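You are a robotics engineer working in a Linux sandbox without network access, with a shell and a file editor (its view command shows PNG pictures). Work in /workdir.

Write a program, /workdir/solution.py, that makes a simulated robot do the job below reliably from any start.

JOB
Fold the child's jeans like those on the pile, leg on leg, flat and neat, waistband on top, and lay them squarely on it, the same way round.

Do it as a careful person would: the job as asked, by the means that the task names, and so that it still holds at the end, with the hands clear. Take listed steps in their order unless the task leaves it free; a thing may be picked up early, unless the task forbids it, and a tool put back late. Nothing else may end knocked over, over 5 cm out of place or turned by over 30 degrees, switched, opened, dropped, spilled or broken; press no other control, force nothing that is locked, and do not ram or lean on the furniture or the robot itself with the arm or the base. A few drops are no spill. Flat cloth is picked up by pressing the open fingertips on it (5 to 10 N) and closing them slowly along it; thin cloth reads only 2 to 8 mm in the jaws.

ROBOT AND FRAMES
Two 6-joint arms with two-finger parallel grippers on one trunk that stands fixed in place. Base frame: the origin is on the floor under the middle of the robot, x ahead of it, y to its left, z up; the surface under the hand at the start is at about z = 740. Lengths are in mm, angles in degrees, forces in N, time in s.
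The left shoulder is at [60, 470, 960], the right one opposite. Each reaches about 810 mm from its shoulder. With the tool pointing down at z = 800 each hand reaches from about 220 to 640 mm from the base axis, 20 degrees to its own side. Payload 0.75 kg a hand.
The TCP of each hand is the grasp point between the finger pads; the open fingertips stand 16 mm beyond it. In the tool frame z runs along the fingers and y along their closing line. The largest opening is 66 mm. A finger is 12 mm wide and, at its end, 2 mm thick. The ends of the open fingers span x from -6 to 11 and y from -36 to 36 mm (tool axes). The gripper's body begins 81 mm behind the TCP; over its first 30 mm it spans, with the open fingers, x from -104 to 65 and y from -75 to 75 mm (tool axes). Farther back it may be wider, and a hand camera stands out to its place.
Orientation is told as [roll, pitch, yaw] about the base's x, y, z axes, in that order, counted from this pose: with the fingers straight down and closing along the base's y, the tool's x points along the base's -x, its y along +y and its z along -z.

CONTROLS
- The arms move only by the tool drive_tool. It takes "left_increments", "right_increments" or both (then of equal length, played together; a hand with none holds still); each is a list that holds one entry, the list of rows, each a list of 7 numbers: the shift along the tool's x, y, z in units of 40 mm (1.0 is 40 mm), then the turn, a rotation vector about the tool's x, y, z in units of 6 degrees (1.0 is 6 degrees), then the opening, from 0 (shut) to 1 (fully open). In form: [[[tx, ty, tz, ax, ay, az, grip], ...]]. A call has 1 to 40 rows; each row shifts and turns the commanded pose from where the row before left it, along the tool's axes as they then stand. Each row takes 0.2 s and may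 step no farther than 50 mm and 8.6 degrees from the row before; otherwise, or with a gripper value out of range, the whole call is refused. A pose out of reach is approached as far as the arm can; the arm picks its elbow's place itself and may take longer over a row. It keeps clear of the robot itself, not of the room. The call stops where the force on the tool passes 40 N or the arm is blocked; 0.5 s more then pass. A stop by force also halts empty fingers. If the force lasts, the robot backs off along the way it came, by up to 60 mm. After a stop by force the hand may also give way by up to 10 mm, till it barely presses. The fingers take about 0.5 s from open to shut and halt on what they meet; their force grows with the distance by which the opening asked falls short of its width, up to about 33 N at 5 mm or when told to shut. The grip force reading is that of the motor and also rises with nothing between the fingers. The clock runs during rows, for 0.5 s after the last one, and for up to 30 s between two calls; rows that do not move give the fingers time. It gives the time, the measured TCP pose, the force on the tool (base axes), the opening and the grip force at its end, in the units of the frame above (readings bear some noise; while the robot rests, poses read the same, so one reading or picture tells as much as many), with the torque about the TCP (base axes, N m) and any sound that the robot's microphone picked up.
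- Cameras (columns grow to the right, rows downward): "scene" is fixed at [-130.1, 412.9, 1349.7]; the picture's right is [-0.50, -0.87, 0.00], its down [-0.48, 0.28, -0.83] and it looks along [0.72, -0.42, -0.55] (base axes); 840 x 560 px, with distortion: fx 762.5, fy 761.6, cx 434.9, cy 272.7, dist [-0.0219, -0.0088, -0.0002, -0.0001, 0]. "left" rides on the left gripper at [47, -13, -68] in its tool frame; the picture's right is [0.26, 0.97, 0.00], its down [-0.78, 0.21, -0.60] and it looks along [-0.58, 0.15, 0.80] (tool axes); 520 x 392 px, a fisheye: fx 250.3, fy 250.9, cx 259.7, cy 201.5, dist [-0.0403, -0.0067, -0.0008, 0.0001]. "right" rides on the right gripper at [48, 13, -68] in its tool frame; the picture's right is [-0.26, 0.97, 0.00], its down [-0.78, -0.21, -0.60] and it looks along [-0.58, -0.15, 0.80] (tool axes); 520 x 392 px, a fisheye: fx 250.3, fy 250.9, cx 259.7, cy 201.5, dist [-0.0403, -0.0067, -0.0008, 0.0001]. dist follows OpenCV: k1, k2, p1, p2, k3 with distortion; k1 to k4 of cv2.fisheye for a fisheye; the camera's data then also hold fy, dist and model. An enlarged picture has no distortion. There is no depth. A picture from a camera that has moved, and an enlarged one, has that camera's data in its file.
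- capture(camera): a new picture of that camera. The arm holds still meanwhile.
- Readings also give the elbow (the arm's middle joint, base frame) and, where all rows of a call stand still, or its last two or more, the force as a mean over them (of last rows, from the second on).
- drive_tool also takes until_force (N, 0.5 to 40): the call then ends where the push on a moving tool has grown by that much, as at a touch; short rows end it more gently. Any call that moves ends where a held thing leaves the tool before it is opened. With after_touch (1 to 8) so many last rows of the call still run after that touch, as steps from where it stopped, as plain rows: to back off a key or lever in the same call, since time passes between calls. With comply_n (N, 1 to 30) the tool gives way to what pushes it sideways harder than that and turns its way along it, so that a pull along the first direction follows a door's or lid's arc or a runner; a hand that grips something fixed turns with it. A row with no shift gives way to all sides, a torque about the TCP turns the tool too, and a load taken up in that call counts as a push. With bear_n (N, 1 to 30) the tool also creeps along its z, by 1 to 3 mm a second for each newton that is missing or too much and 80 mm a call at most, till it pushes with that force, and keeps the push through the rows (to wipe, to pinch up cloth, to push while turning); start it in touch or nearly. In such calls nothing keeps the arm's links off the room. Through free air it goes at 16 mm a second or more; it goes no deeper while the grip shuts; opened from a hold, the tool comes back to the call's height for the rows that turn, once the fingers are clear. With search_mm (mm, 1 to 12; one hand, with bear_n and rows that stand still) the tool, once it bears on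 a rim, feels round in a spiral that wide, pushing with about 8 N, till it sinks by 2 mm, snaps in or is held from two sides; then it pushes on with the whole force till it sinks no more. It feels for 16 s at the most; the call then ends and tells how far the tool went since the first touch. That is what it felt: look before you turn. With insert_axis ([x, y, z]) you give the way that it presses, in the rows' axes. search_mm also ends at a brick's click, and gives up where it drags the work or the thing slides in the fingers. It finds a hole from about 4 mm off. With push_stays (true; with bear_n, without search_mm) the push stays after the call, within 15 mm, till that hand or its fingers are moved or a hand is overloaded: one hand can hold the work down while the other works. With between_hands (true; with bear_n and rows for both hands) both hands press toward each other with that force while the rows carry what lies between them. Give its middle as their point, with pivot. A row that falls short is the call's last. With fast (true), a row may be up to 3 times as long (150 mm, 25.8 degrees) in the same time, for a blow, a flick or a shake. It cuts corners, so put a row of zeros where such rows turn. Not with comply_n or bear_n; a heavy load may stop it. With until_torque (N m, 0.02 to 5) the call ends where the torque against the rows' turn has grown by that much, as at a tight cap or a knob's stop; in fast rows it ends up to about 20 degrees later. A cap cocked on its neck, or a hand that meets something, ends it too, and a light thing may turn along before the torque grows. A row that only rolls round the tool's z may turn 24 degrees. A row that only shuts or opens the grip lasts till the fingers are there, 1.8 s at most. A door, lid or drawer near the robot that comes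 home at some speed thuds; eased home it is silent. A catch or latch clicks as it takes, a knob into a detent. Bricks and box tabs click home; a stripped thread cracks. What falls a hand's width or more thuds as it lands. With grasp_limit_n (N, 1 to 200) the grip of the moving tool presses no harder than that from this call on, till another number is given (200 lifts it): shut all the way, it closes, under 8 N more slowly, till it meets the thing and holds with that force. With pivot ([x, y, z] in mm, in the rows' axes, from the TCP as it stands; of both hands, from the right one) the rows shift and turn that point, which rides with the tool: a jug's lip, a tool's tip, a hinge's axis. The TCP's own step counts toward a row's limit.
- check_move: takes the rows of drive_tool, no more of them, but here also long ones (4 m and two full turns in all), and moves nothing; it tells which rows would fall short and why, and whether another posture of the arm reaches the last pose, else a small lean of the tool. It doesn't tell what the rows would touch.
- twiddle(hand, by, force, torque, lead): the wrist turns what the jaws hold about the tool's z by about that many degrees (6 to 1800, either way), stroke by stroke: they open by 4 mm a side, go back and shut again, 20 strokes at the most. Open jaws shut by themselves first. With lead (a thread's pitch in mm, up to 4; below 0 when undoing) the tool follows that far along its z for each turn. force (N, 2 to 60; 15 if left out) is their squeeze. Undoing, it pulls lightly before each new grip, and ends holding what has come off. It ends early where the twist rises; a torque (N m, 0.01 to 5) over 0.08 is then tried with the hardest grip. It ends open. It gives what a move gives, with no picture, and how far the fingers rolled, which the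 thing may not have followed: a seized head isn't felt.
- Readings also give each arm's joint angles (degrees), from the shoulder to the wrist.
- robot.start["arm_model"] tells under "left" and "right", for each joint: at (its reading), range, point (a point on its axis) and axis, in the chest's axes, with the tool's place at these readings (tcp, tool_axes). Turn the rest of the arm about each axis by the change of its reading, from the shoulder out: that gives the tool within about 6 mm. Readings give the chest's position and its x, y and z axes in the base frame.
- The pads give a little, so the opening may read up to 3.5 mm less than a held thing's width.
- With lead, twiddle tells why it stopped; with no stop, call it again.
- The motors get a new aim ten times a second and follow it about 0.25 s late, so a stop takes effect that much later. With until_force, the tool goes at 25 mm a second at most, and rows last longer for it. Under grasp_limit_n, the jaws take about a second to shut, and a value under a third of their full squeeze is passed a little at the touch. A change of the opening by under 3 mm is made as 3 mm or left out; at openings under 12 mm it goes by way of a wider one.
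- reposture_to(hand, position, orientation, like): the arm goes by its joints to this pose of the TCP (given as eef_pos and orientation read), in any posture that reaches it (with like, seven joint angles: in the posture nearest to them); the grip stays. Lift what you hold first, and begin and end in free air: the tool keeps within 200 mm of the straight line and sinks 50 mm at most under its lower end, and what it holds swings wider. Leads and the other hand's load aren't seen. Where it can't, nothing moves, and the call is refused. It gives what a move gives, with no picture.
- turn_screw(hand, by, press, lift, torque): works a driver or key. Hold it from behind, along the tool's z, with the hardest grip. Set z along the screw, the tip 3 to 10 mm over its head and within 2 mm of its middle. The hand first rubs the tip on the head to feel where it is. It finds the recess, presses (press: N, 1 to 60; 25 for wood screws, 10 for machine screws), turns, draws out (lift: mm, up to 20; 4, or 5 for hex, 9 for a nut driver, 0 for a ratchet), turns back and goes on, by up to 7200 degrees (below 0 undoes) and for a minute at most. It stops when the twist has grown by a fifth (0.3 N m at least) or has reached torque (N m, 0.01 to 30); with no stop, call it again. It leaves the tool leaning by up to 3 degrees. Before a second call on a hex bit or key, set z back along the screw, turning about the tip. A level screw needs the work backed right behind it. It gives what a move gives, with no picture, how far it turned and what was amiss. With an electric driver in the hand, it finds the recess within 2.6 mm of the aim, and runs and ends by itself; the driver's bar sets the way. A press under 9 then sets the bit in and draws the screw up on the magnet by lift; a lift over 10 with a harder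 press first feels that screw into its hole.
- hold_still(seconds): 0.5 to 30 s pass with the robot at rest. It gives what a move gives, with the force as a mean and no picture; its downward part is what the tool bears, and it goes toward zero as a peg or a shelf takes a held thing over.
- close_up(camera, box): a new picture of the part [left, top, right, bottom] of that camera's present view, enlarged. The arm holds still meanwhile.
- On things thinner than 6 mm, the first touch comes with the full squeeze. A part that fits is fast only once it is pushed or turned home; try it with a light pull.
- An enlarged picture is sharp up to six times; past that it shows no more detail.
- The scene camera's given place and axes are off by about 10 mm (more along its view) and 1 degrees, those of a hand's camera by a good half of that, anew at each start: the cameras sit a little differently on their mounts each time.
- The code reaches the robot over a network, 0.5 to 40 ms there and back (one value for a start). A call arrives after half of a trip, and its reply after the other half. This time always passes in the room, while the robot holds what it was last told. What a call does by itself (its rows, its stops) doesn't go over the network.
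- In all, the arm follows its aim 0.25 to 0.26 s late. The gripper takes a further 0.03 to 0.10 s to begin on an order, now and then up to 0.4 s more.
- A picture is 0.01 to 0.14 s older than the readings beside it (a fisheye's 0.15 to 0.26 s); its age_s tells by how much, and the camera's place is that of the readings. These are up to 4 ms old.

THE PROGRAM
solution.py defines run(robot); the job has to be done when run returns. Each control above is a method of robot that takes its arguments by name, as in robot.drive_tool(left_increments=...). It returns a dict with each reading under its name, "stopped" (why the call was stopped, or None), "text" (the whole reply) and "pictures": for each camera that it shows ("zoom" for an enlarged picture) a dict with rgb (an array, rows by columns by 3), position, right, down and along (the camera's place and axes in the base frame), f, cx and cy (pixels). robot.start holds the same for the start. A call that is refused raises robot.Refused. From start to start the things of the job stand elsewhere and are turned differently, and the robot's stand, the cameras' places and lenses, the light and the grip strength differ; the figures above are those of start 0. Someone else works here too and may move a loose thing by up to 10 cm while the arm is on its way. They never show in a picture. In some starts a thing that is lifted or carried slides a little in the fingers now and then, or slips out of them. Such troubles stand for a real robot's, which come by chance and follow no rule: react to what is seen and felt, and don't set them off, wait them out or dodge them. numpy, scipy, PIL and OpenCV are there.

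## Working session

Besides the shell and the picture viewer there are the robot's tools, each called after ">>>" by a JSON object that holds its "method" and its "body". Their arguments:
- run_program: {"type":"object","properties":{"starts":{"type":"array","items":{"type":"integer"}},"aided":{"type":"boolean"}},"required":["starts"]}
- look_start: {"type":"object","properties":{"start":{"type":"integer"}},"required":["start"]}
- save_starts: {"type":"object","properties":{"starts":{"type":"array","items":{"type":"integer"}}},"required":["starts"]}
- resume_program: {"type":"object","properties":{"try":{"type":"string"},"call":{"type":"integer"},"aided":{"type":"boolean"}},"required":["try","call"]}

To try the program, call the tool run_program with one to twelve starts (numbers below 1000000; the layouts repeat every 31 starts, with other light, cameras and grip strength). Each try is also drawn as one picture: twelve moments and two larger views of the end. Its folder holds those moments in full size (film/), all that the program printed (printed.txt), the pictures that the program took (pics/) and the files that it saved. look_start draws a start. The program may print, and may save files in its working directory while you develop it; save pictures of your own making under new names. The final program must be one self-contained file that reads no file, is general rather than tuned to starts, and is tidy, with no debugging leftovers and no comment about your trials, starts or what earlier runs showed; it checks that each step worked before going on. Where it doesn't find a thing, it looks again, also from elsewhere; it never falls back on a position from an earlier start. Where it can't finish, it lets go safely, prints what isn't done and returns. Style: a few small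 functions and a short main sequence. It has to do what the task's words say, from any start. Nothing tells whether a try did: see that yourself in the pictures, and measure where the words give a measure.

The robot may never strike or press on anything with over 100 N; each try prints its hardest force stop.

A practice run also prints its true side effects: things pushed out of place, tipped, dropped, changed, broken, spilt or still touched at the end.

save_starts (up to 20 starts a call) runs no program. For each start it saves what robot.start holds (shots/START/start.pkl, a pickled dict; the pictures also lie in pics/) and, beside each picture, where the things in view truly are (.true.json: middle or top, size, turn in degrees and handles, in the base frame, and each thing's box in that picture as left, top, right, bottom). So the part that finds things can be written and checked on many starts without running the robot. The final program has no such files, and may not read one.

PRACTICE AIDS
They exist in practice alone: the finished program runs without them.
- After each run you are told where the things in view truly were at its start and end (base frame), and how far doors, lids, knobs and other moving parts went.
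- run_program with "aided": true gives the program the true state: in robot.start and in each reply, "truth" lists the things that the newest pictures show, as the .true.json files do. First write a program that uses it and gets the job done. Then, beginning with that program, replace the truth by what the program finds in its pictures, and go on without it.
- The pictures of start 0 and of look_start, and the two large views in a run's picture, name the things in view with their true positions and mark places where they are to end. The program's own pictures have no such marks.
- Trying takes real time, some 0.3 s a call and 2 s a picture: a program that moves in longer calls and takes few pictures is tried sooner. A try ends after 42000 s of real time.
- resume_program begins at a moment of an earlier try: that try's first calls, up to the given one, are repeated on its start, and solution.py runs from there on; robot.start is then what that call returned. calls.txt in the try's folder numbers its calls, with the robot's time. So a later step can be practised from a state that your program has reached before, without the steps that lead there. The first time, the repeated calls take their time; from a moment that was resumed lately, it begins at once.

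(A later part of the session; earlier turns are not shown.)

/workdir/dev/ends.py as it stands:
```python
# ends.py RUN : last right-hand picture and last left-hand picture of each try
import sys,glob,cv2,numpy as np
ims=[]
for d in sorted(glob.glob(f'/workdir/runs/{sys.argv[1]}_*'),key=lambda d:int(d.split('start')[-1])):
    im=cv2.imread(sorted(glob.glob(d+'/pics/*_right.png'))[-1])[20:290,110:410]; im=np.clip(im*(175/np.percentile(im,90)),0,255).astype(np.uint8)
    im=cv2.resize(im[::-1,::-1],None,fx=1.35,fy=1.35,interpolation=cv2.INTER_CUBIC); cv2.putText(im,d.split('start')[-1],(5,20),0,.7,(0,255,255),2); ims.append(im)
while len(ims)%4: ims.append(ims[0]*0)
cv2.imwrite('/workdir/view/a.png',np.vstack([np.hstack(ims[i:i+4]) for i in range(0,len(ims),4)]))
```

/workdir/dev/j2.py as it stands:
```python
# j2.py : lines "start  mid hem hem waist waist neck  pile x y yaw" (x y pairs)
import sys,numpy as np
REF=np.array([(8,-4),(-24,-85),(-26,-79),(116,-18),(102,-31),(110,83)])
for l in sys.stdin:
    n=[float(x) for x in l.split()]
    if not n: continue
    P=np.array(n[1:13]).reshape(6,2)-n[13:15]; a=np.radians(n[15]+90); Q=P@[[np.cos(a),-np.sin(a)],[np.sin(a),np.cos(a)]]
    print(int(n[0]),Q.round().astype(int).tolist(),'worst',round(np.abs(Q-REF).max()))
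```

View /workdir/view/a.png

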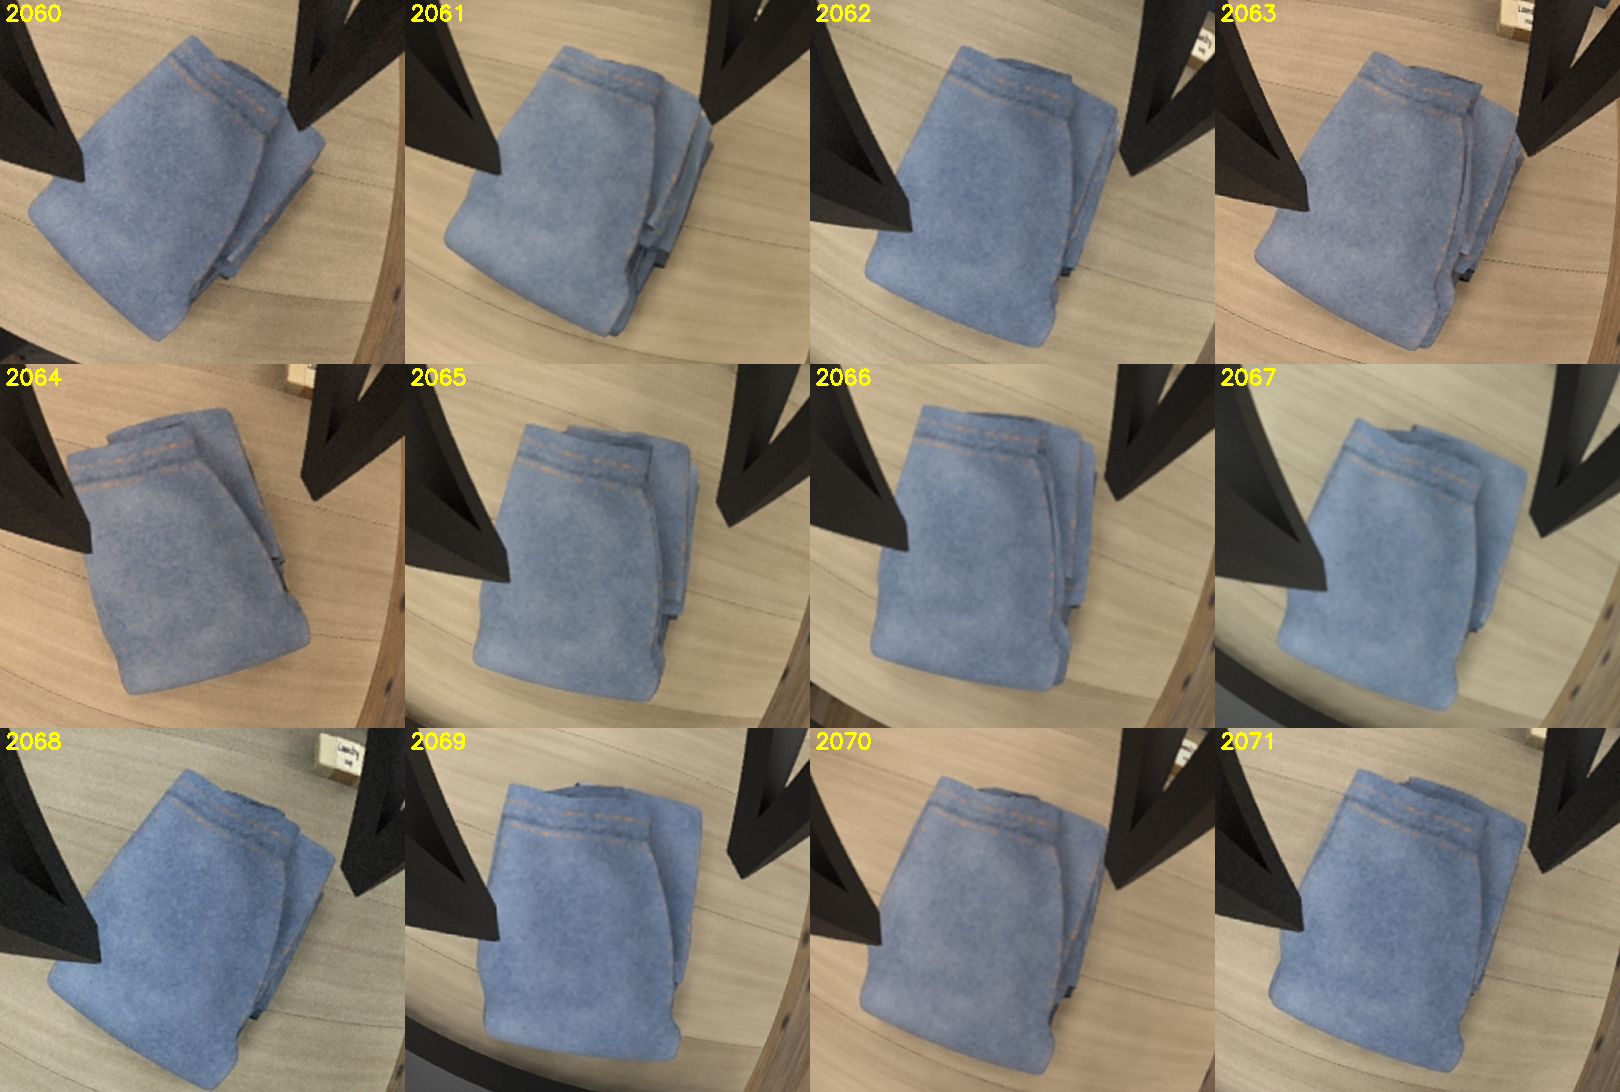

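>>> {"method": "run_program", "body": {"starts": [2072,2073,2074,2075,2076,2077,2078,2079,2080,2081,2082,2083]}}

```text
start 2072: the program ran to its end; ended at 266 s after 215 calls; force stops 2, the hardest at 40 N; side effects: none; picture: runs/045_start2072/film.png
truly, at the start (base frame, mm): small jeans middle [371.0, 66.0, 745.0], its own corners (two of the hem, then the upper outer ends) [[186.0, -254.0, 749.0], [556.0, -254.0, 750.0], [497.0, 390.0, 748.0], [247.0, 389.0, 751.0]], the middle of its top edge [370.0, 391.0, 742.0], 100% lying open; folded jeans middle [378.0, -348.0, 780.0], turned -74.0 degrees; folded jeans middle [371.0, -357.0, 753.0], turned -77.0 degrees; pitcher middle [703.0, 510.0, 825.0], turned -99.0 degrees
truly, at the end (base frame, mm): small jeans middle [377.0, -348.0, 807.0], its own corners (two of the hem, then the upper outer ends) [[349.0, -414.0, 815.0], [354.0, -430.0, 808.0], [490.0, -340.0, 825.0], [474.0, -345.0, 841.0]], the middle of its top edge [454.0, -234.0, 810.0], 24% lying open; folded jeans middle [375.0, -345.0, 779.0], turned -73.0 degrees; folded jeans middle [371.0, -357.0, 753.0], turned -77.0 degrees; soap bar middle [712.0, -510.0, 754.0], turned -88.0 degrees
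Done

start 2073: the program ran to its end; ended at 152 s after 116 calls; force stops 0; side effects: none; picture: runs/045_start2073/film.png
truly, at the start (base frame, mm): small jeans middle [404.0, 141.0, 744.0], its own corners (two of the hem, then the upper outer ends) [[184.0, -157.0, 749.0], [558.0, -196.0, 749.0], [564.0, 451.0, 748.0], [314.0, 476.0, 751.0]], the middle of its top edge [437.0, 465.0, 742.0], 100% lying open; folded jeans middle [372.0, -398.0, 779.0], turned -80.0 degrees; folded jeans middle [364.0, -405.0, 753.0], turned -83.0 degrees
truly, at the end (base frame, mm): small jeans middle [385.0, -398.0, 806.0], its own corners (two of the hem, then the upper outer ends) [[364.0, -484.0, 821.0], [353.0, -479.0, 804.0], [492.0, -389.0, 821.0], [482.0, -414.0, 830.0]], the middle of its top edge [470.0, -299.0, 820.0], 24% lying open; folded jeans middle [372.0, -398.0, 779.0], turned -80.0 degrees; folded jeans middle [364.0, -405.0, 753.0], turned -83.0 degrees
Done

start 2074: the program ran to its end; ended at 152 s after 116 calls; force stops 0; side effects: none; picture: runs/045_start2074/film.png
truly, at the start (base frame, mm): small jeans middle [376.0, 95.0, 744.0], its own corners (two of the hem, then the upper outer ends) [[193.0, -227.0, 749.0], [568.0, -222.0, 749.0], [499.0, 421.0, 748.0], [248.0, 417.0, 751.0]], the middle of its top edge [372.0, 420.0, 742.0], 100% lying open; pitcher middle [753.0, 510.0, 825.0], turned -99.0 degrees
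truly, at the end (base frame, mm): small jeans middle [452.0, -347.0, 806.0], its own corners (two of the hem, then the upper outer ends) [[422.0, -414.0, 815.0], [416.0, -419.0, 804.0], [562.0, -359.0, 827.0], [548.0, -363.0, 838.0]], the middle of its top edge [546.0, -247.0, 811.0], 24% lying open; folded jeans middle [440.0, -350.0, 779.0], turned -83.0 degrees; folded jeans middle [432.0, -355.0, 753.0], turned -85.0 degrees; soap bar middle [762.0, -510.0, 754.0], turned -88.0 degrees
Done

start 2075: the program ran to its end; ended at 150 s after 115 calls; force stops 0; side effects: none; picture: runs/045_start2075/film.png
truly, at the start (base frame, mm): small jeans middle [459.0, 99.0, 744.0], its own corners (two of the hem, then the upper outer ends) [[297.0, -234.0, 749.0], [671.0, -205.0, 749.0], [561.0, 432.0, 748.0], [311.0, 412.0, 751.0]], the middle of its top edge [434.0, 423.0, 742.0], 100% lying open; folded jeans middle [377.0, -412.0, 779.0], turned -91.0 degrees
truly, at the end (base frame, mm): small jeans middle [390.0, -413.0, 806.0], its own corners (two of the hem, then the upper outer ends) [[344.0, -483.0, 821.0], [335.0, -481.0, 808.0], [498.0, -433.0, 825.0], [483.0, -439.0, 840.0]], the middle of its top edge [495.0, -325.0, 814.0], 23% lying open; folded jeans middle [377.0, -412.0, 779.0], turned -91.0 degrees; folded jeans middle [374.0, -416.0, 753.0], turned -94.0 degrees
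Done

start 2076: the program ran to its end; ended at 150 s after 117 calls; force stops 0; side effects: none; picture: runs/045_start2076/film.png
truly, at the start (base frame, mm): small jeans middle [418.0, 81.0, 744.0], its own corners (two of the hem, then the upper outer ends) [[217.0, -230.0, 749.0], [592.0, -246.0, 749.0], [559.0, 400.0, 748.0], [308.0, 410.0, 751.0]], the middle of its top edge [431.0, 406.0, 742.0], 100% lying open
truly, at the end (base frame, mm): small jeans middle [462.0, -376.0, 806.0], its own corners (two of the hem, then the upper outer ends) [[466.0, -458.0, 821.0], [467.0, -454.0, 804.0], [556.0, -336.0, 824.0], [555.0, -365.0, 832.0]], the middle of its top edge [508.0, -258.0, 821.0], 25% lying open; folded jeans middle [455.0, -378.0, 779.0], turned -62.0 degrees; folded jeans middle [451.0, -387.0, 753.0], turned -65.0 degrees; soap bar middle [762.0, -510.0, 754.0], turned -88.0 degrees
Done

start 2077: the program ran to its end; ended at 149 s after 118 calls; force stops 0; side effects: none; picture: runs/045_start2077/film.png
truly, at the start (base frame, mm): small jeans middle [449.0, 107.0, 744.0], its own corners (two of the hem, then the upper outer ends) [[270.0, -217.0, 749.0], [645.0, -207.0, 749.0], [568.0, 435.0, 748.0], [317.0, 428.0, 751.0]], the middle of its top edge [441.0, 432.0, 742.0], 100% lying open; folded jeans middle [424.0, -385.0, 779.0], turned -90.0 degrees; folded jeans middle [421.0, -388.0, 753.0], turned -93.0 degrees
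truly, at the end (base frame, mm): small jeans middle [431.0, -384.0, 806.0], its own corners (two of the hem, then the upper outer ends) [[400.0, -457.0, 818.0], [404.0, -460.0, 802.0], [533.0, -411.0, 824.0], [516.0, -418.0, 838.0]], the middle of its top edge [530.0, -302.0, 822.0], 24% lying open; folded jeans middle [424.0, -385.0, 779.0], turned -90.0 degrees; folded jeans middle [421.0, -388.0, 753.0], turned -93.0 degrees; soap bar middle [762.0, -510.0, 754.0], turned -88.0 degrees
Done

start 2078: the program ran to its end; ended at 147 s after 114 calls; force stops 0; side effects: none; picture: runs/045_start2078/film.png
truly, at the start (base frame, mm): small jeans middle [474.0, 106.0, 744.0], its own corners (two of the hem, then the upper outer ends) [[275.0, -206.0, 749.0], [650.0, -220.0, 749.0], [613.0, 426.0, 748.0], [362.0, 434.0, 751.0]], the middle of its top edge [486.0, 431.0, 742.0], 100% lying open
truly, at the end (base frame, mm): small jeans middle [624.0, -385.0, 806.0], its own corners (two of the hem, then the upper outer ends) [[567.0, -437.0, 818.0], [570.0, -424.0, 804.0], [719.0, -437.0, 829.0], [702.0, -455.0, 841.0]], the middle of its top edge [758.0, -357.0, 821.0], 25% lying open; folded jeans middle [611.0, -384.0, 779.0], turned -115.0 degrees; folded jeans middle [605.0, -389.0, 753.0], turned -118.0 degrees; soap bar middle [862.0, -510.0, 754.0], turned -88.0 degrees
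Done

start 2079: the program ran to its end; ended at 175 s after 139 calls; force stops 0; side effects: none; picture: runs/045_start2079/film.png
truly, at the start (base frame, mm): small jeans middle [417.0, 137.0, 744.0], its own corners (two of the hem, then the upper outer ends) [[223.0, -179.0, 749.0], [598.0, -186.0, 749.0], [550.0, 459.0, 748.0], [299.0, 463.0, 751.0]], the middle of its top edge [423.0, 462.0, 742.0], 100% lying open; folded jeans middle [510.0, -291.0, 779.0], turned -89.0 degrees
truly, at the end (base frame, mm): small jeans middle [515.0, -292.0, 806.0], its own corners (two of the hem, then the upper outer ends) [[474.0, -363.0, 821.0], [469.0, -371.0, 808.0], [621.0, -296.0, 821.0], [609.0, -321.0, 832.0]], the middle of its top edge [611.0, -208.0, 821.0], 25% lying open; folded jeans middle [510.0, -291.0, 779.0], turned -89.0 degrees; folded jeans middle [506.0, -293.0, 753.0], turned -92.0 degrees; soap bar middle [762.0, -460.0, 754.0], turned -88.0 degrees
Done

start 2080: the program ran to its end; ended at 156 s after 122 calls; force stops 0; side effects: none; picture: runs/045_start2080/film.png
truly, at the start (base frame, mm): small jeans middle [441.0, 149.0, 744.0], its own corners (two of the hem, then the upper outer ends) [[307.0, -196.0, 749.0], [677.0, -137.0, 749.0], [516.0, 490.0, 748.0], [268.0, 449.0, 751.0]], the middle of its top edge [390.0, 470.0, 742.0], 100% lying open; folded jeans middle [396.0, -327.0, 779.0], turned -87.0 degrees; folded jeans middle [389.0, -330.0, 753.0], turned -89.0 degrees
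truly, at the end (base frame, mm): small jeans middle [403.0, -340.0, 806.0], its own corners (two of the hem, then the upper outer ends) [[380.0, -413.0, 820.0], [367.0, -406.0, 804.0], [510.0, -365.0, 826.0], [496.0, -366.0, 840.0]], the middle of its top edge [503.0, -251.0, 819.0], 23% lying open; folded jeans middle [396.0, -327.0, 779.0], turned -87.0 degrees; folded jeans middle [389.0, -330.0, 753.0], turned -89.0 degrees
Done

start 2081: the program ran to its end; ended at 148 s after 115 calls; force stops 0; side effects: none; picture: runs/045_start2081/film.png
truly, at the start (base frame, mm): small jeans middle [447.0, 169.0, 744.0], its own corners (two of the hem, then the upper outer ends) [[230.0, -132.0, 749.0], [604.0, -166.0, 749.0], [603.0, 480.0, 748.0], [353.0, 503.0, 751.0]], the middle of its top edge [477.0, 493.0, 742.0], 100% lying open; folded jeans middle [432.0, -312.0, 779.0], turned -63.0 degrees; folded jeans middle [427.0, -321.0, 753.0], turned -66.0 degrees
truly, at the end (base frame, mm): small jeans middle [442.0, -312.0, 806.0], its own corners (two of the hem, then the upper outer ends) [[450.0, -396.0, 826.0], [444.0, -390.0, 806.0], [541.0, -277.0, 822.0], [536.0, -301.0, 835.0]], the middle of its top edge [494.0, -193.0, 819.0], 24% lying open; folded jeans middle [432.0, -312.0, 779.0], turned -63.0 degrees; folded jeans middle [427.0, -321.0, 753.0], turned -66.0 degrees; soap bar middle [762.0, -460.0, 754.0], turned -88.0 degrees
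Done

start 2082: the program ran to its end; ended at 162 s after 129 calls; force stops 0; side effects: none; picture: runs/045_start2082/film.png
truly, at the start (base frame, mm): small jeans middle [412.0, 120.0, 744.0], its own corners (two of the hem, then the upper outer ends) [[216.0, -194.0, 749.0], [591.0, -204.0, 749.0], [548.0, 441.0, 748.0], [297.0, 447.0, 751.0]], the middle of its top edge [420.0, 445.0, 742.0], 100% lying open; folded jeans middle [465.0, -382.0, 779.0], turned -114.0 degrees; folded jeans middle [458.0, -388.0, 753.0], turned -116.0 degrees
truly, at the end (base frame, mm): small jeans middle [468.0, -391.0, 806.0], its own corners (two of the hem, then the upper outer ends) [[411.0, -450.0, 825.0], [411.0, -446.0, 806.0], [560.0, -443.0, 823.0], [536.0, -458.0, 833.0]], the middle of its top edge [591.0, -356.0, 820.0], 24% lying open; folded jeans middle [465.0, -382.0, 779.0], turned -114.0 degrees; folded jeans middle [458.0, -388.0, 753.0], turned -116.0 degrees; soap bar middle [762.0, -510.0, 754.0], turned -88.0 degrees
Done

start 2083: the program ran to its end; ended at 151 s after 117 calls; force stops 0; side effects: none; picture: runs/045_start2083/film.png
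truly, at the start (base frame, mm): small jeans middle [382.0, 108.0, 744.0], its own corners (two of the hem, then the upper outer ends) [[207.0, -218.0, 749.0], [582.0, -204.0, 749.0], [497.0, 437.0, 748.0], [246.0, 427.0, 751.0]], the middle of its top edge [370.0, 433.0, 742.0], 100% lying open; folded jeans middle [412.0, -351.0, 779.0], turned -79.0 degrees; pitcher middle [703.0, 510.0, 825.0], turned -99.0 degrees; folded jeans middle [404.0, -358.0, 753.0], turned -82.0 degrees
truly, at the end (base frame, mm): small jeans middle [426.0, -351.0, 806.0], its own corners (two of the hem, then the upper outer ends) [[403.0, -426.0, 823.0], [402.0, -427.0, 807.0], [533.0, -344.0, 826.0], [520.0, -365.0, 839.0]], the middle of its top edge [509.0, -250.0, 819.0], 24% lying open; folded jeans middle [412.0, -351.0, 779.0], turned -79.0 degrees; folded jeans middle [404.0, -358.0, 753.0], turned -82.0 degrees; soap bar middle [712.0, -510.0, 754.0], turned -88.0 degrees
Done
```

```bash
cd /workdir/dev && cmp ../solution.py solution_043.py && echo same
python3 j2.py <<'E'
2072 377 -348 349 -414 354 -430 490 -340 474 -345 454 -234 375 -345 -73
2073 385 -398 364 -484 353 -479 492 -389 482 -414 470 -299 372 -398 -80
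2074 452 -347 422 -414 416 -419 562 -359 548 -363 546 -247 440 -350 -83
2075 390 -413 344 -483 335 -481 498 -433 483 -439 495 -325 377 -412 -91
2076 462 -376 466 -458 467 -454 556 -336 555 -365 508 -258 455 -378 -62
2077 431 -384 400 -457 404 -460 533 -411 516 -418 530 -302 424 -385 -90
2078 624 -385 567 -437 570 -424 719 -437 702 -455 758 -357 611 -384 -115
2079 515 -292 474 -363 469 -371 621 -296 609 -321 611 -208 510 -291 -89
2080 403 -340 380 -413 367 -406 510 -365 496 -366 503 -251 396 -327 -87
2081 442 -312 450 -396 444 -390 541 -277 536 -301 494 -193 432 -312 -63
2082 468 -391 411 -450 411 -446 560 -443 536 -458 591 -356 465 -382 -114
2083 426 -351 403 -426 402 -427 533 -344 520 -365 509 -250 412 -351 -79
E
python3 ends.py 045; cat ../runs/045_*/printed.txt | sort | uniq -c; cut -c1-220 ../runs/045_start2072/calls.txt | sed -n 20,140p
```

```text
same
2072 [[1, -3], [-45, -58], [-45, -75], [111, -29], [95, -29], [108, 83]] worst 27
2073 [[13, -2], [-23, -83], [-33, -76], [120, -12], [106, -35], [114, 80]] worst 7
2074 [[12, 2], [-26, -61], [-32, -66], [120, -24], [106, -26], [118, 89]] worst 24
2075 [[13, -1], [-32, -72], [-41, -70], [121, -19], [106, -25], [116, 89]] worst 15
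2076 [[7, -2], [-28, -76], [-25, -73], [109, -10], [94, -35], [103, 81]] worst 9
2077 [[7, 1], [-24, -72], [-20, -75], [109, -26], [92, -33], [106, 83]] worst 13
2078 [[12, 5], [-17, -67], [-20, -54], [120, -2], [112, -26], [122, 87]] worst 25
2079 [[5, -1], [-37, -71], [-42, -79], [111, -7], [98, -32], [102, 81]] worst 16
2080 [[6, -13], [-20, -85], [-33, -77], [112, -44], [98, -44], [111, 70]] worst 26
2081 [[9, -5], [-22, -83], [-25, -75], [113, -18], [98, -37], [109, 78]] worst 6
2082 [[6, -7], [-22, -84], [-23, -80], [112, -17], [96, -41], [105, 75]] worst 10
2083 [[14, -3], [-23, -72], [-24, -73], [120, -16], [103, -34], [114, 81]] worst 13
     12 Done
20 16.7 s capture
21 21.8 s drive_tool
22 21.8 s capture
23 23.8 s drive_tool
24 23.8 s capture
25 27.9 s drive_tool
26 27.9 s capture
27 27.9 s capture
28 29.1 s drive_tool
29 29.8 s drive_tool
30 30.5 s drive_tool
31 31.2 s drive_tool
32 32.0 s drive_tool
33 34.7 s drive_tool
34 40.7 s drive_tool
35 41.4 s drive_tool
36 42.5 s drive_tool
37 43.9 s drive_tool
38 47.6 s drive_tool
39 47.6 s capture
40 47.7 s capture
41 49.7 s drive_tool
42 49.7 s capture
43 49.7 s capture
44 53.1 s drive_tool
45 53.1 s capture
46 54.0 s drive_tool
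47 54.8 s drive_tool
48 55.5 s drive_tool
49 57.2 s drive_tool
50 58.3 s drive_tool
51 58.3 s capture
52 62.3 s drive_tool
53 64.2 s drive_tool
54 64.2 s capture
55 66.2 s drive_tool
56 66.2 s capture
57 70.5 s drive_tool
58 70.5 s capture
59 71.5 s drive_tool
60 72.2 s drive_tool
61 72.9 s drive_tool
62 74.6 s drive_tool
63 75.7 s drive_tool
64 75.7 s capture
65 76.7 s drive_tool
66 78.6 s drive_tool
67 81.2 s drive_tool
68 81.2 s capture
69 81.9 s drive_tool
70 82.7 s drive_tool
71 83.4 s drive_tool
72 84.1 s drive_tool
73 84.8 s drive_tool
74 86.3 s drive_tool
75 87.0 s drive_tool
76 88.3 s drive_tool
77 91.3 s reposture_to
78 93.2 s drive_tool
79 93.2 s capture
80 95.2 s drive_tool
81 95.2 s capture
82 99.6 s drive_tool
83 99.6 s capture
84 100.4 s drive_tool
85 101.3 s drive_tool
86 102.0 s drive_tool
87 102.7 s drive_tool
88 104.5 s drive_tool
89 105.6 s drive_tool
90 105.6 s capture
91 107.4 s drive_tool
92 109.3 s drive_tool
93 111.8 s drive_tool
94 111.8 s capture
95 112.6 s drive_tool
96 113.5 s drive_tool
97 114.2 s drive_tool
98 116.0 s drive_tool
99 117.1 s drive_tool
100 117.1 s capture
101 118.2 s drive_tool
102 120.3 s drive_tool
103 122.9 s drive_tool
104 122.9 s capture
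105 123.7 s drive_tool
106 124.6 s drive_tool
107 125.3 s drive_tool
108 126.0 s drive_tool
109 127.7 s drive_tool
110 128.4 s drive_tool
111 129.7 s drive_tool
112 132.8 s reposture_to
113 134.7 s drive_tool
114 134.7 s capture
115 136.9 s drive_tool
116 136.9 s capture
117 141.2 s drive_tool
118 141.2 s capture
119 141.9 s drive_tool
120 142.6 s drive_tool
121 143.3 s drive_tool
122 145.1 s drive_tool
123 146.2 s drive_tool
124 146.2 s capture
125 147.8 s drive_tool
126 149.7 s drive_tool
127 152.2 s drive_tool
128 152.2 s capture
129 153.0 s drive_tool
130 153.9 s drive_tool
131 154.6 s drive_tool
132 155.4 s drive_tool
133 157.1 s drive_tool
134 158.2 s drive_tool
135 158.2 s capture
136 159.3 s drive_tool
137 161.3 s drive_tool
138 163.8 s drive_tool
139 163.8 s capture
140 164.6 s drive_tool
```

View /workdir/view/a.png

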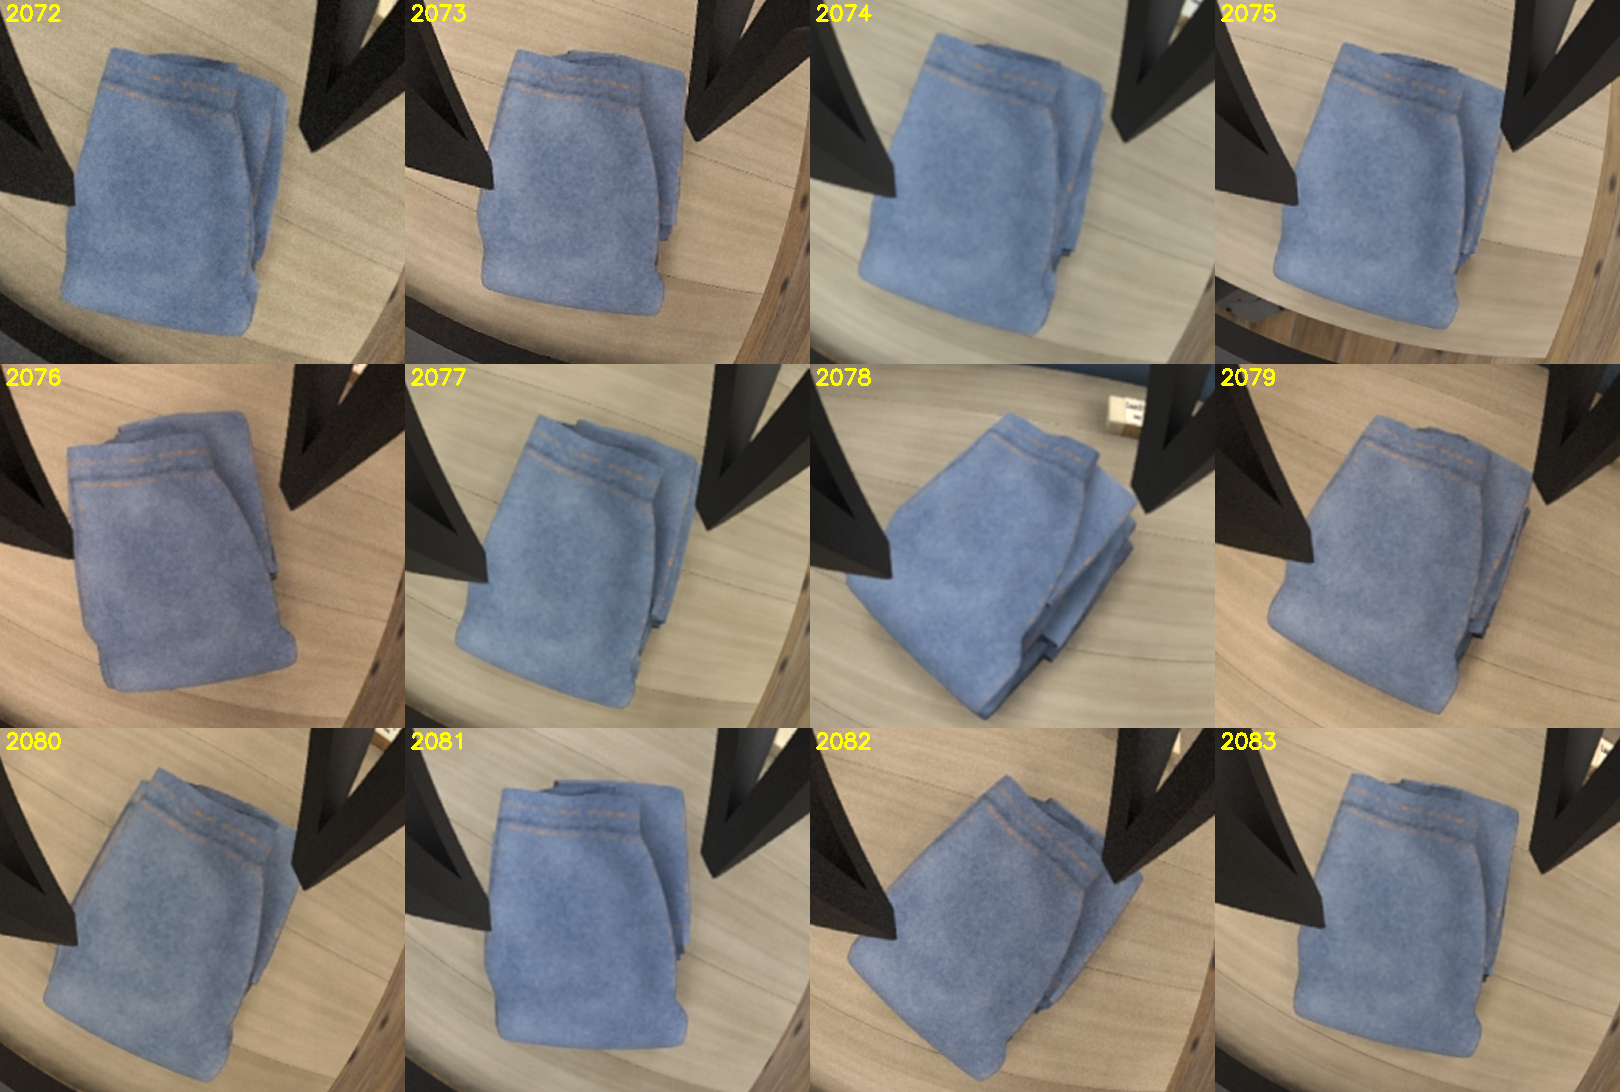

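View /workdir/runs/045_start2072/film.png

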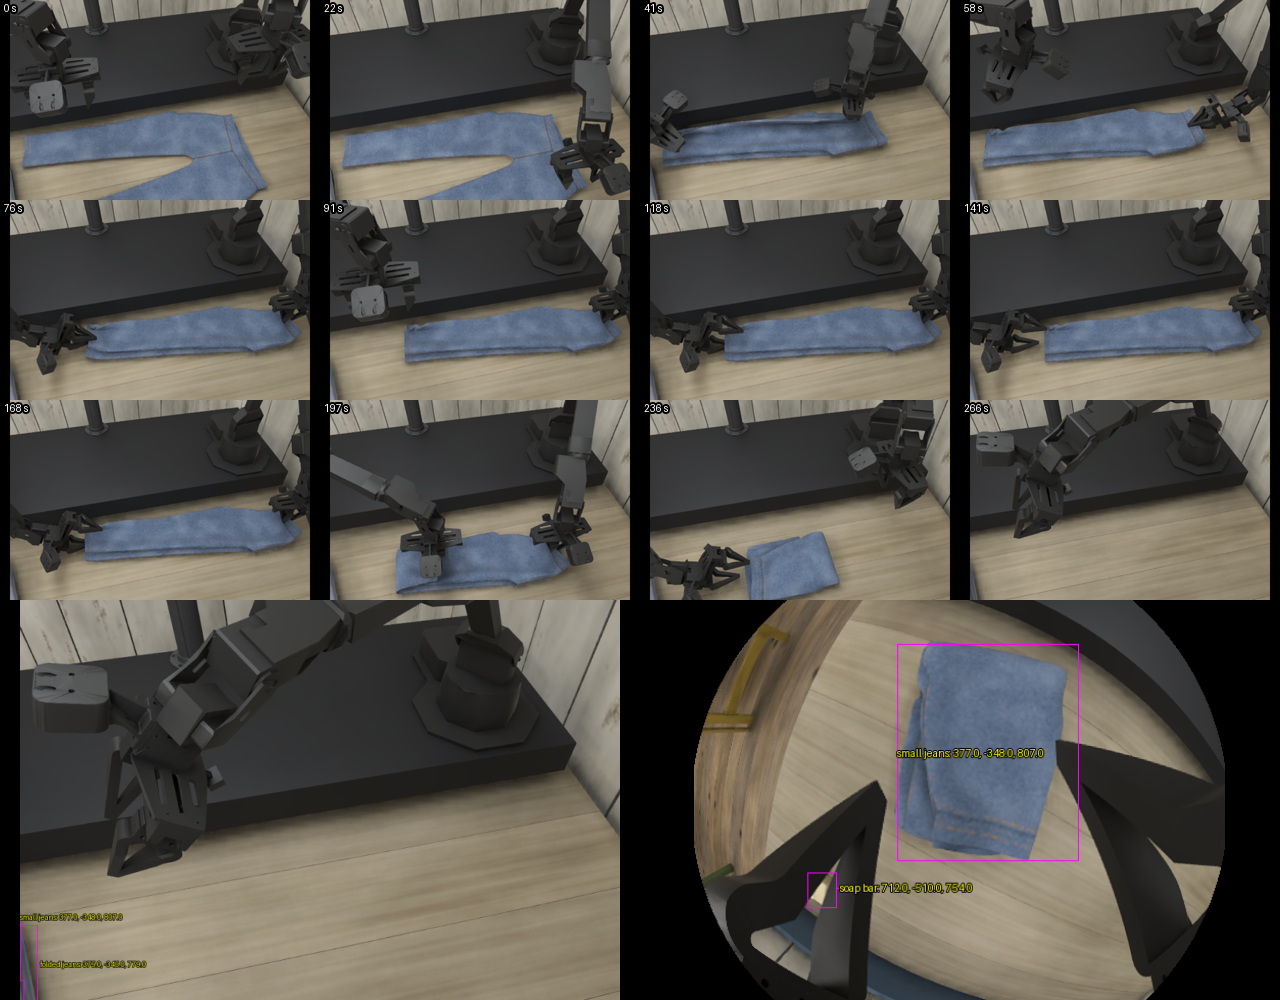

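```bash
cd /workdir/runs/045_start2072 && ls . pics | head -120; cut -c1-200 calls.txt | sed -n 140,175p; cat /workdir/dev/rawu.py; cat pics/$(ls pics | grep json | sed -n 30p)
```

```text
.:
calls.txt
film
film.png
pics
printed.txt
solution.py

pics:
000_left.json
000_left.png
000_right.json
000_right.png
000_scene.json
000_scene.png
001_left.json
001_left.png
002_right.json
002_right.png
004_left.json
004_left.png
005_right.json
005_right.png
007_left.json
007_left.png
008_right.json
008_right.png
011_left.json
011_left.png
012_right.json
012_right.png
014_left.json
014_left.png
015_right.json
015_right.png
018_left.json
018_left.png
019_right.json
019_right.png
021_left.json
021_left.png
022_right.json
022_right.png
025_right.json
025_right.png
027_right.json
027_right.png
030_left.json
030_left.png
031_right.json
031_right.png
046_left.json
046_left.png
047_right.json
047_right.png
049_left.json
049_left.png
050_right.json
050_right.png
053_left.json
053_left.png
060_left.json
060_left.png
064_right.json
064_right.png
066_right.json
066_right.png
069_right.json
069_right.png
076_right.json
076_right.png
081_right.json
081_right.png
094_right.json
094_right.png
096_right.json
096_right.png
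099_right.json
099_right.png
107_right.json
107_right.png
112_right.json
112_right.png
118_right.json
118_right.png
123_right.json
123_right.png
135_right.json
135_right.png
137_right.json
137_right.png
140_right.json
140_right.png
146_right.json
146_right.png
151_right.json
151_right.png
159_right.json
159_right.png
163_right.json
163_right.png
170_right.json
170_right.png
174_right.json
174_right.png
181_right.json
181_right.png
185_right.json
185_right.png
200_right.json
200_right.png
202_right.json
202_right.png
210_right.json
210_right.png
212_right.json
212_right.png
215_left.json
215_left.png
218_right.json
140 164.6 s drive_tool
141 165.5 s drive_tool
142 166.2 s drive_tool
143 167.9 s drive_tool
144 169.3 s drive_tool
145 169.3 s capture
146 170.4 s drive_tool
147 172.3 s drive_tool
148 174.9 s drive_tool
149 174.9 s capture
150 175.6 s drive_tool
151 176.5 s drive_tool
152 177.3 s drive_tool
153 179.0 s drive_tool
154 180.1 s drive_tool
155 180.1 s capture
156 181.7 s drive_tool
157 183.6 s drive_tool
158 186.2 s drive_tool
159 186.2 s capture
160 186.9 s drive_tool
161 187.6 s drive_tool
162 188.4 s drive_tool
163 190.1 s drive_tool
164 191.2 s drive_tool
165 194.7 s drive_tool
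166 197.2 s drive_tool
167 197.9 s drive_tool
168 199.9 s drive_tool
169 201.2 s drive_tool
170 202.9 s drive_tool
171 204.9 s drive_tool
172 204.9 s capture
173 206.8 s drive_tool
174 206.9 s capture
175 209.1 s drive_tool
# rawu.py DIR from to cols W: raw pictures of an unaided try
import sys,glob,cv2,numpy as np,os
d,a,b,cols,W=sys.argv[1],*map(int,sys.argv[2:6]); ims=[]
for f in sorted(glob.glob(f'/workdir/runs/{d}/pics/*.png')):
    n=os.path.basename(f)
    if a<=int(n[:3])<=b and 'scene' not in n:
        im=cv2.imread(f); im=np.clip(im*(185/np.percentile(im,92)),0,255).astype(np.uint8); im=cv2.resize(im,(W,W*392//520),interpolation=cv2.INTER_CUBIC); cv2.putText(im,n[:-4],(5,20),0,.6,(0,255,255),2); ims.append(im)
while len(ims)%cols: ims.append(ims[0]*0)
cv2.imwrite('/workdir/view/a.png',np.vstack([np.hstack(ims[i:i+cols]) for i in range(0,len(ims),cols)]))
{"position": [216.4, -139.2, 854.4], "right": [0.2712, 0.4627, 0.844], "down": [0.7596, -0.6414, 0.1075], "along": [0.5912, 0.612, -0.5254], "f": 250.3, "cx": 259.7, "cy": 201.5, "fy": 250.9, "dist": [-0.0403, -0.0067, -0.0008, 0.0001], "model": "fisheye", "age_s": 0.211}
```

```bash
cd /workdir/dev && python3 rawu.py 045_start2072 64 186 5 380
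```

```text
(no output)
```

View /workdir/view/a.png

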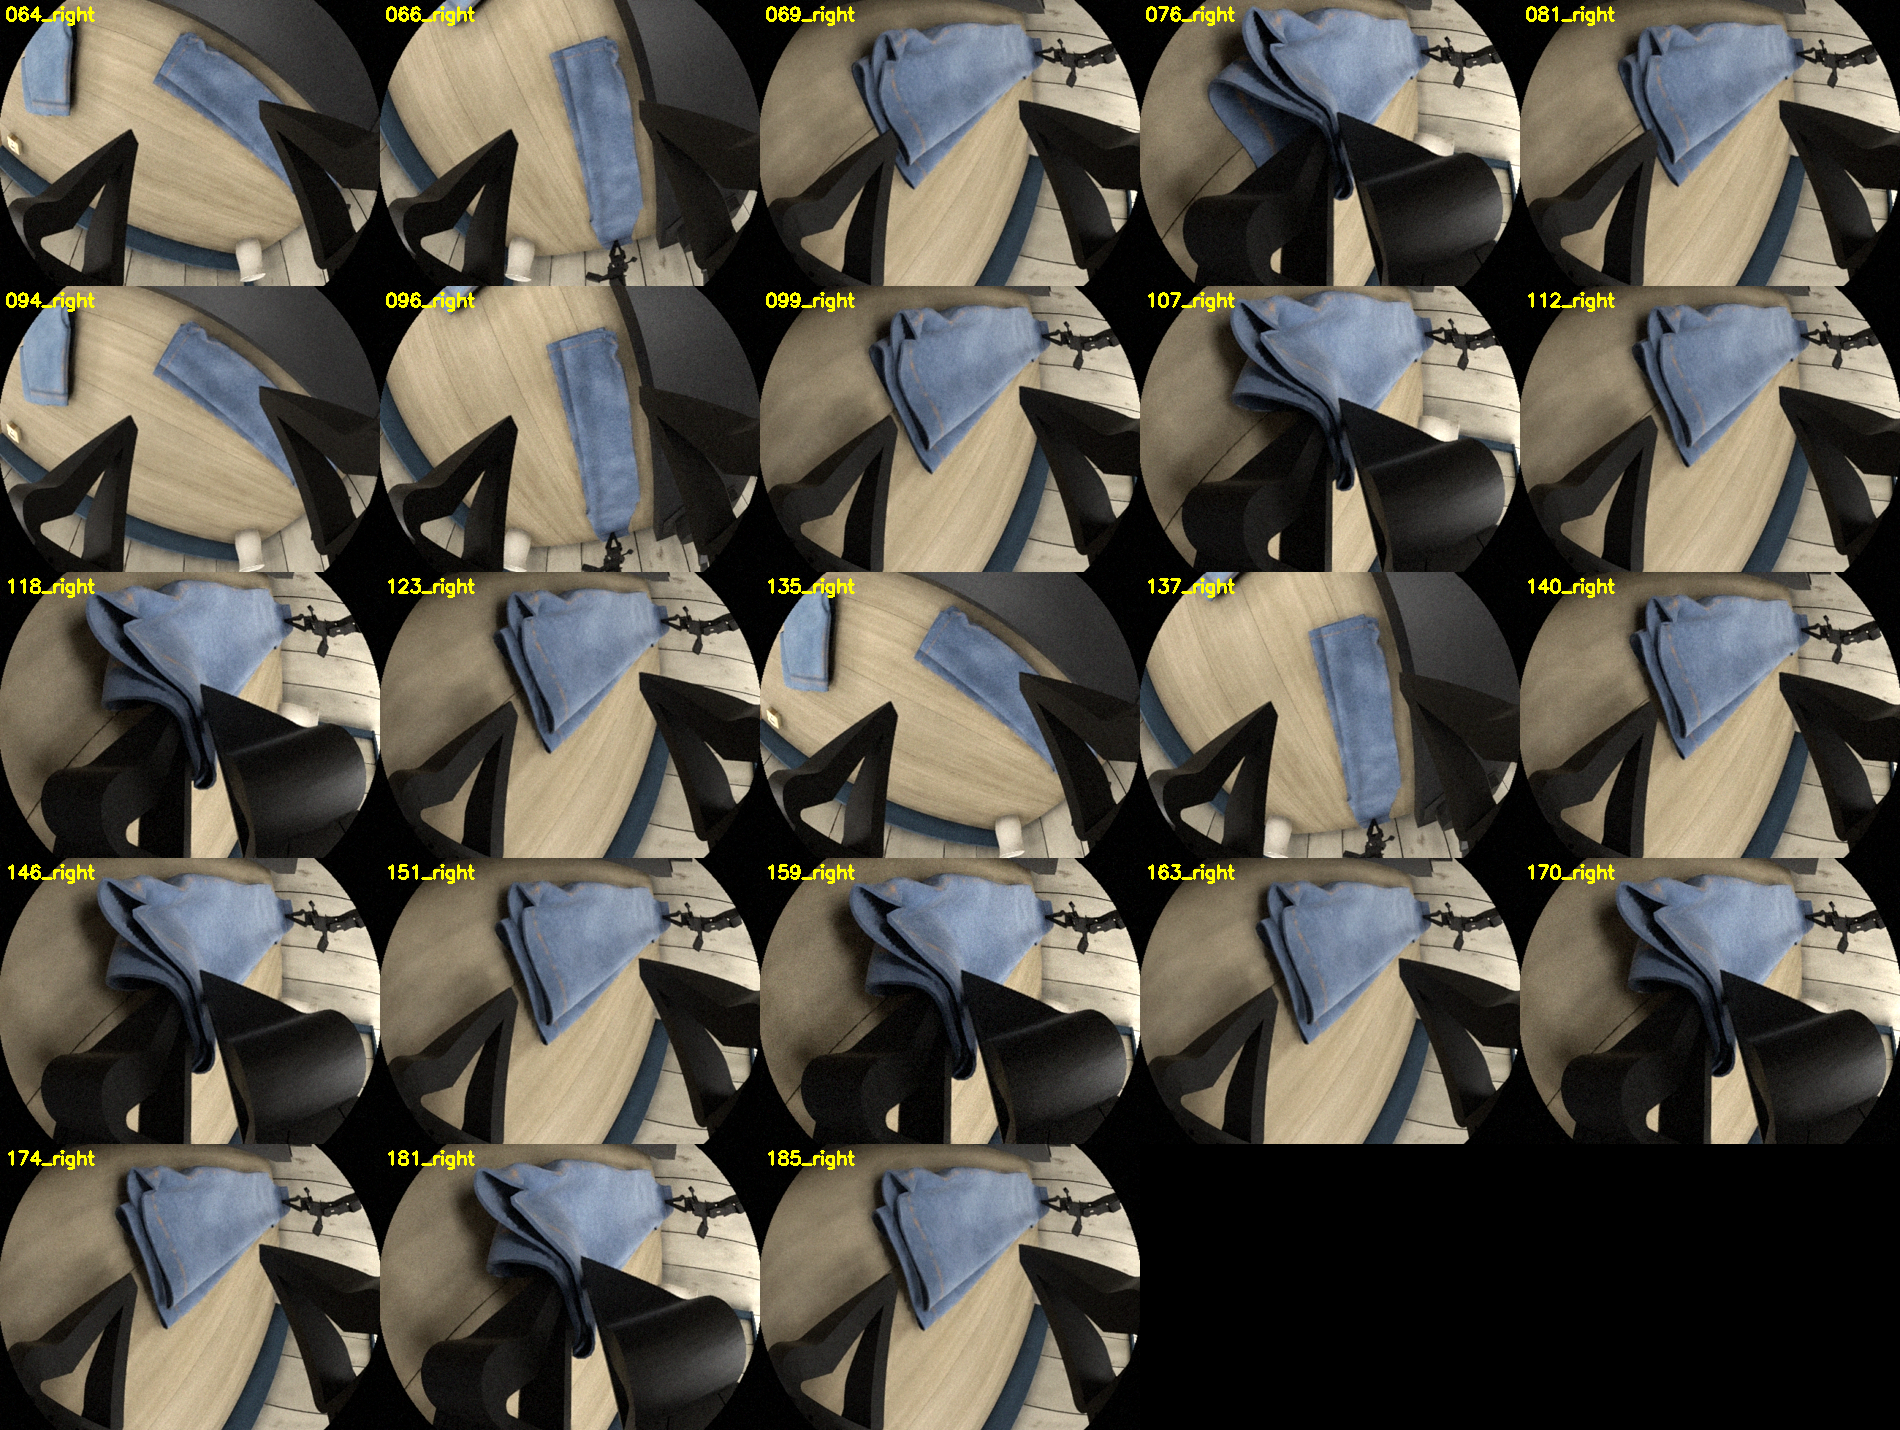

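```bash
cd /workdir/dev && cat hang.py | head -50; python3 - <<'E'
import cv2,numpy as np
ims=[]
for n in (76,107,118,146,170,181):
    im=cv2.imread(f'/workdir/runs/045_start2072/pics/{n:03d}_right.png')[20:300,70:350].astype(float)
    im=(255*(np.clip(im/np.percentile(im,97),0,1))**0.6).astype(np.uint8)
    im=cv2.resize(im,None,fx=2.2,fy=2.2,interpolation=cv2.INTER_CUBIC); cv2.putText(im,str(n),(5,20),0,.7,(0,255,255),2); ims.append(im)
cv2.imwrite('/workdir/view/a.png',np.vstack([np.hstack(ims[:3]),np.hstack(ims[3:])]))
E
```

```text
# hang.py RUNS : is the bottom layer left on the table after the hem scoop?
from show import *
import re
exec(open('see.py').read())
ims=[]
for run in sys.argv[1].split(','):
  for d in sorted(glob.glob(f'/workdir/runs/{run}_*'),key=lambda d:int(d.split('start')[-1])):
    try: S=pickle.load(open(d+'/log.pkl','rb'))
    except Exception: continue
    txt=open(d+'/log.txt').read()
    if '== fold2' not in txt: continue
    m=re.findall(r'right scooped (\S+) (\S+) swerve (\S+) w (\S+)',txt[:txt.index('== fold2')])[-1]
    p=[p for p in S['pics'] if p['tag']=='hem'][-1]; p['rgb']=cv2.imdecode(p.pop('jpg'),1); prep(p)
    tip,axes=p['tip']; ahead=axes[:,2]*[1,1,0]; ahead/=np.linalg.norm(ahead); side=axes[:,0]*[1,1,0]; side/=np.linalg.norm(side)
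    a,b,_=np.moveaxis(grid(np.arange(-22,-11),np.arange(3,14),0),-1,0)
    P=tip*[1,1,0]+(TABLE+1)*UP+a[...,None]*ahead+b[...,None]*side
    L=sample(p,P)[0]; share=L[...,0].mean()
    im=(np.clip(p['rgb']/np.percentile(p['rgb'],96),0,1)**0.7*235).astype(np.uint8)
    px=project(p,P,p['error']); 
    for q in (px[0,0],px[0,-1],px[-1,0],px[-1,-1]): cv2.circle(im,tuple(q.astype(int).tolist()),2,(255,0,0),-1)
    im=im[20:240,70:290].copy(); s=int(d.split('start')[-1])
    cv2.putText(im,f'{run} {s} L{s%31} sw{float(m[2]):.0f}',(3,12),0,.42,(255,255,0),1); cv2.putText(im,f'{share:.2f} w{m[3]}',(3,212),0,.5,(255,255,0),1)
    ims.append((share,im))
print([round(float(s),2) for s in sorted(s for s,_ in ims)])
sheet([i for _,i in sorted(ims,key=lambda t:t[0])],9)
```

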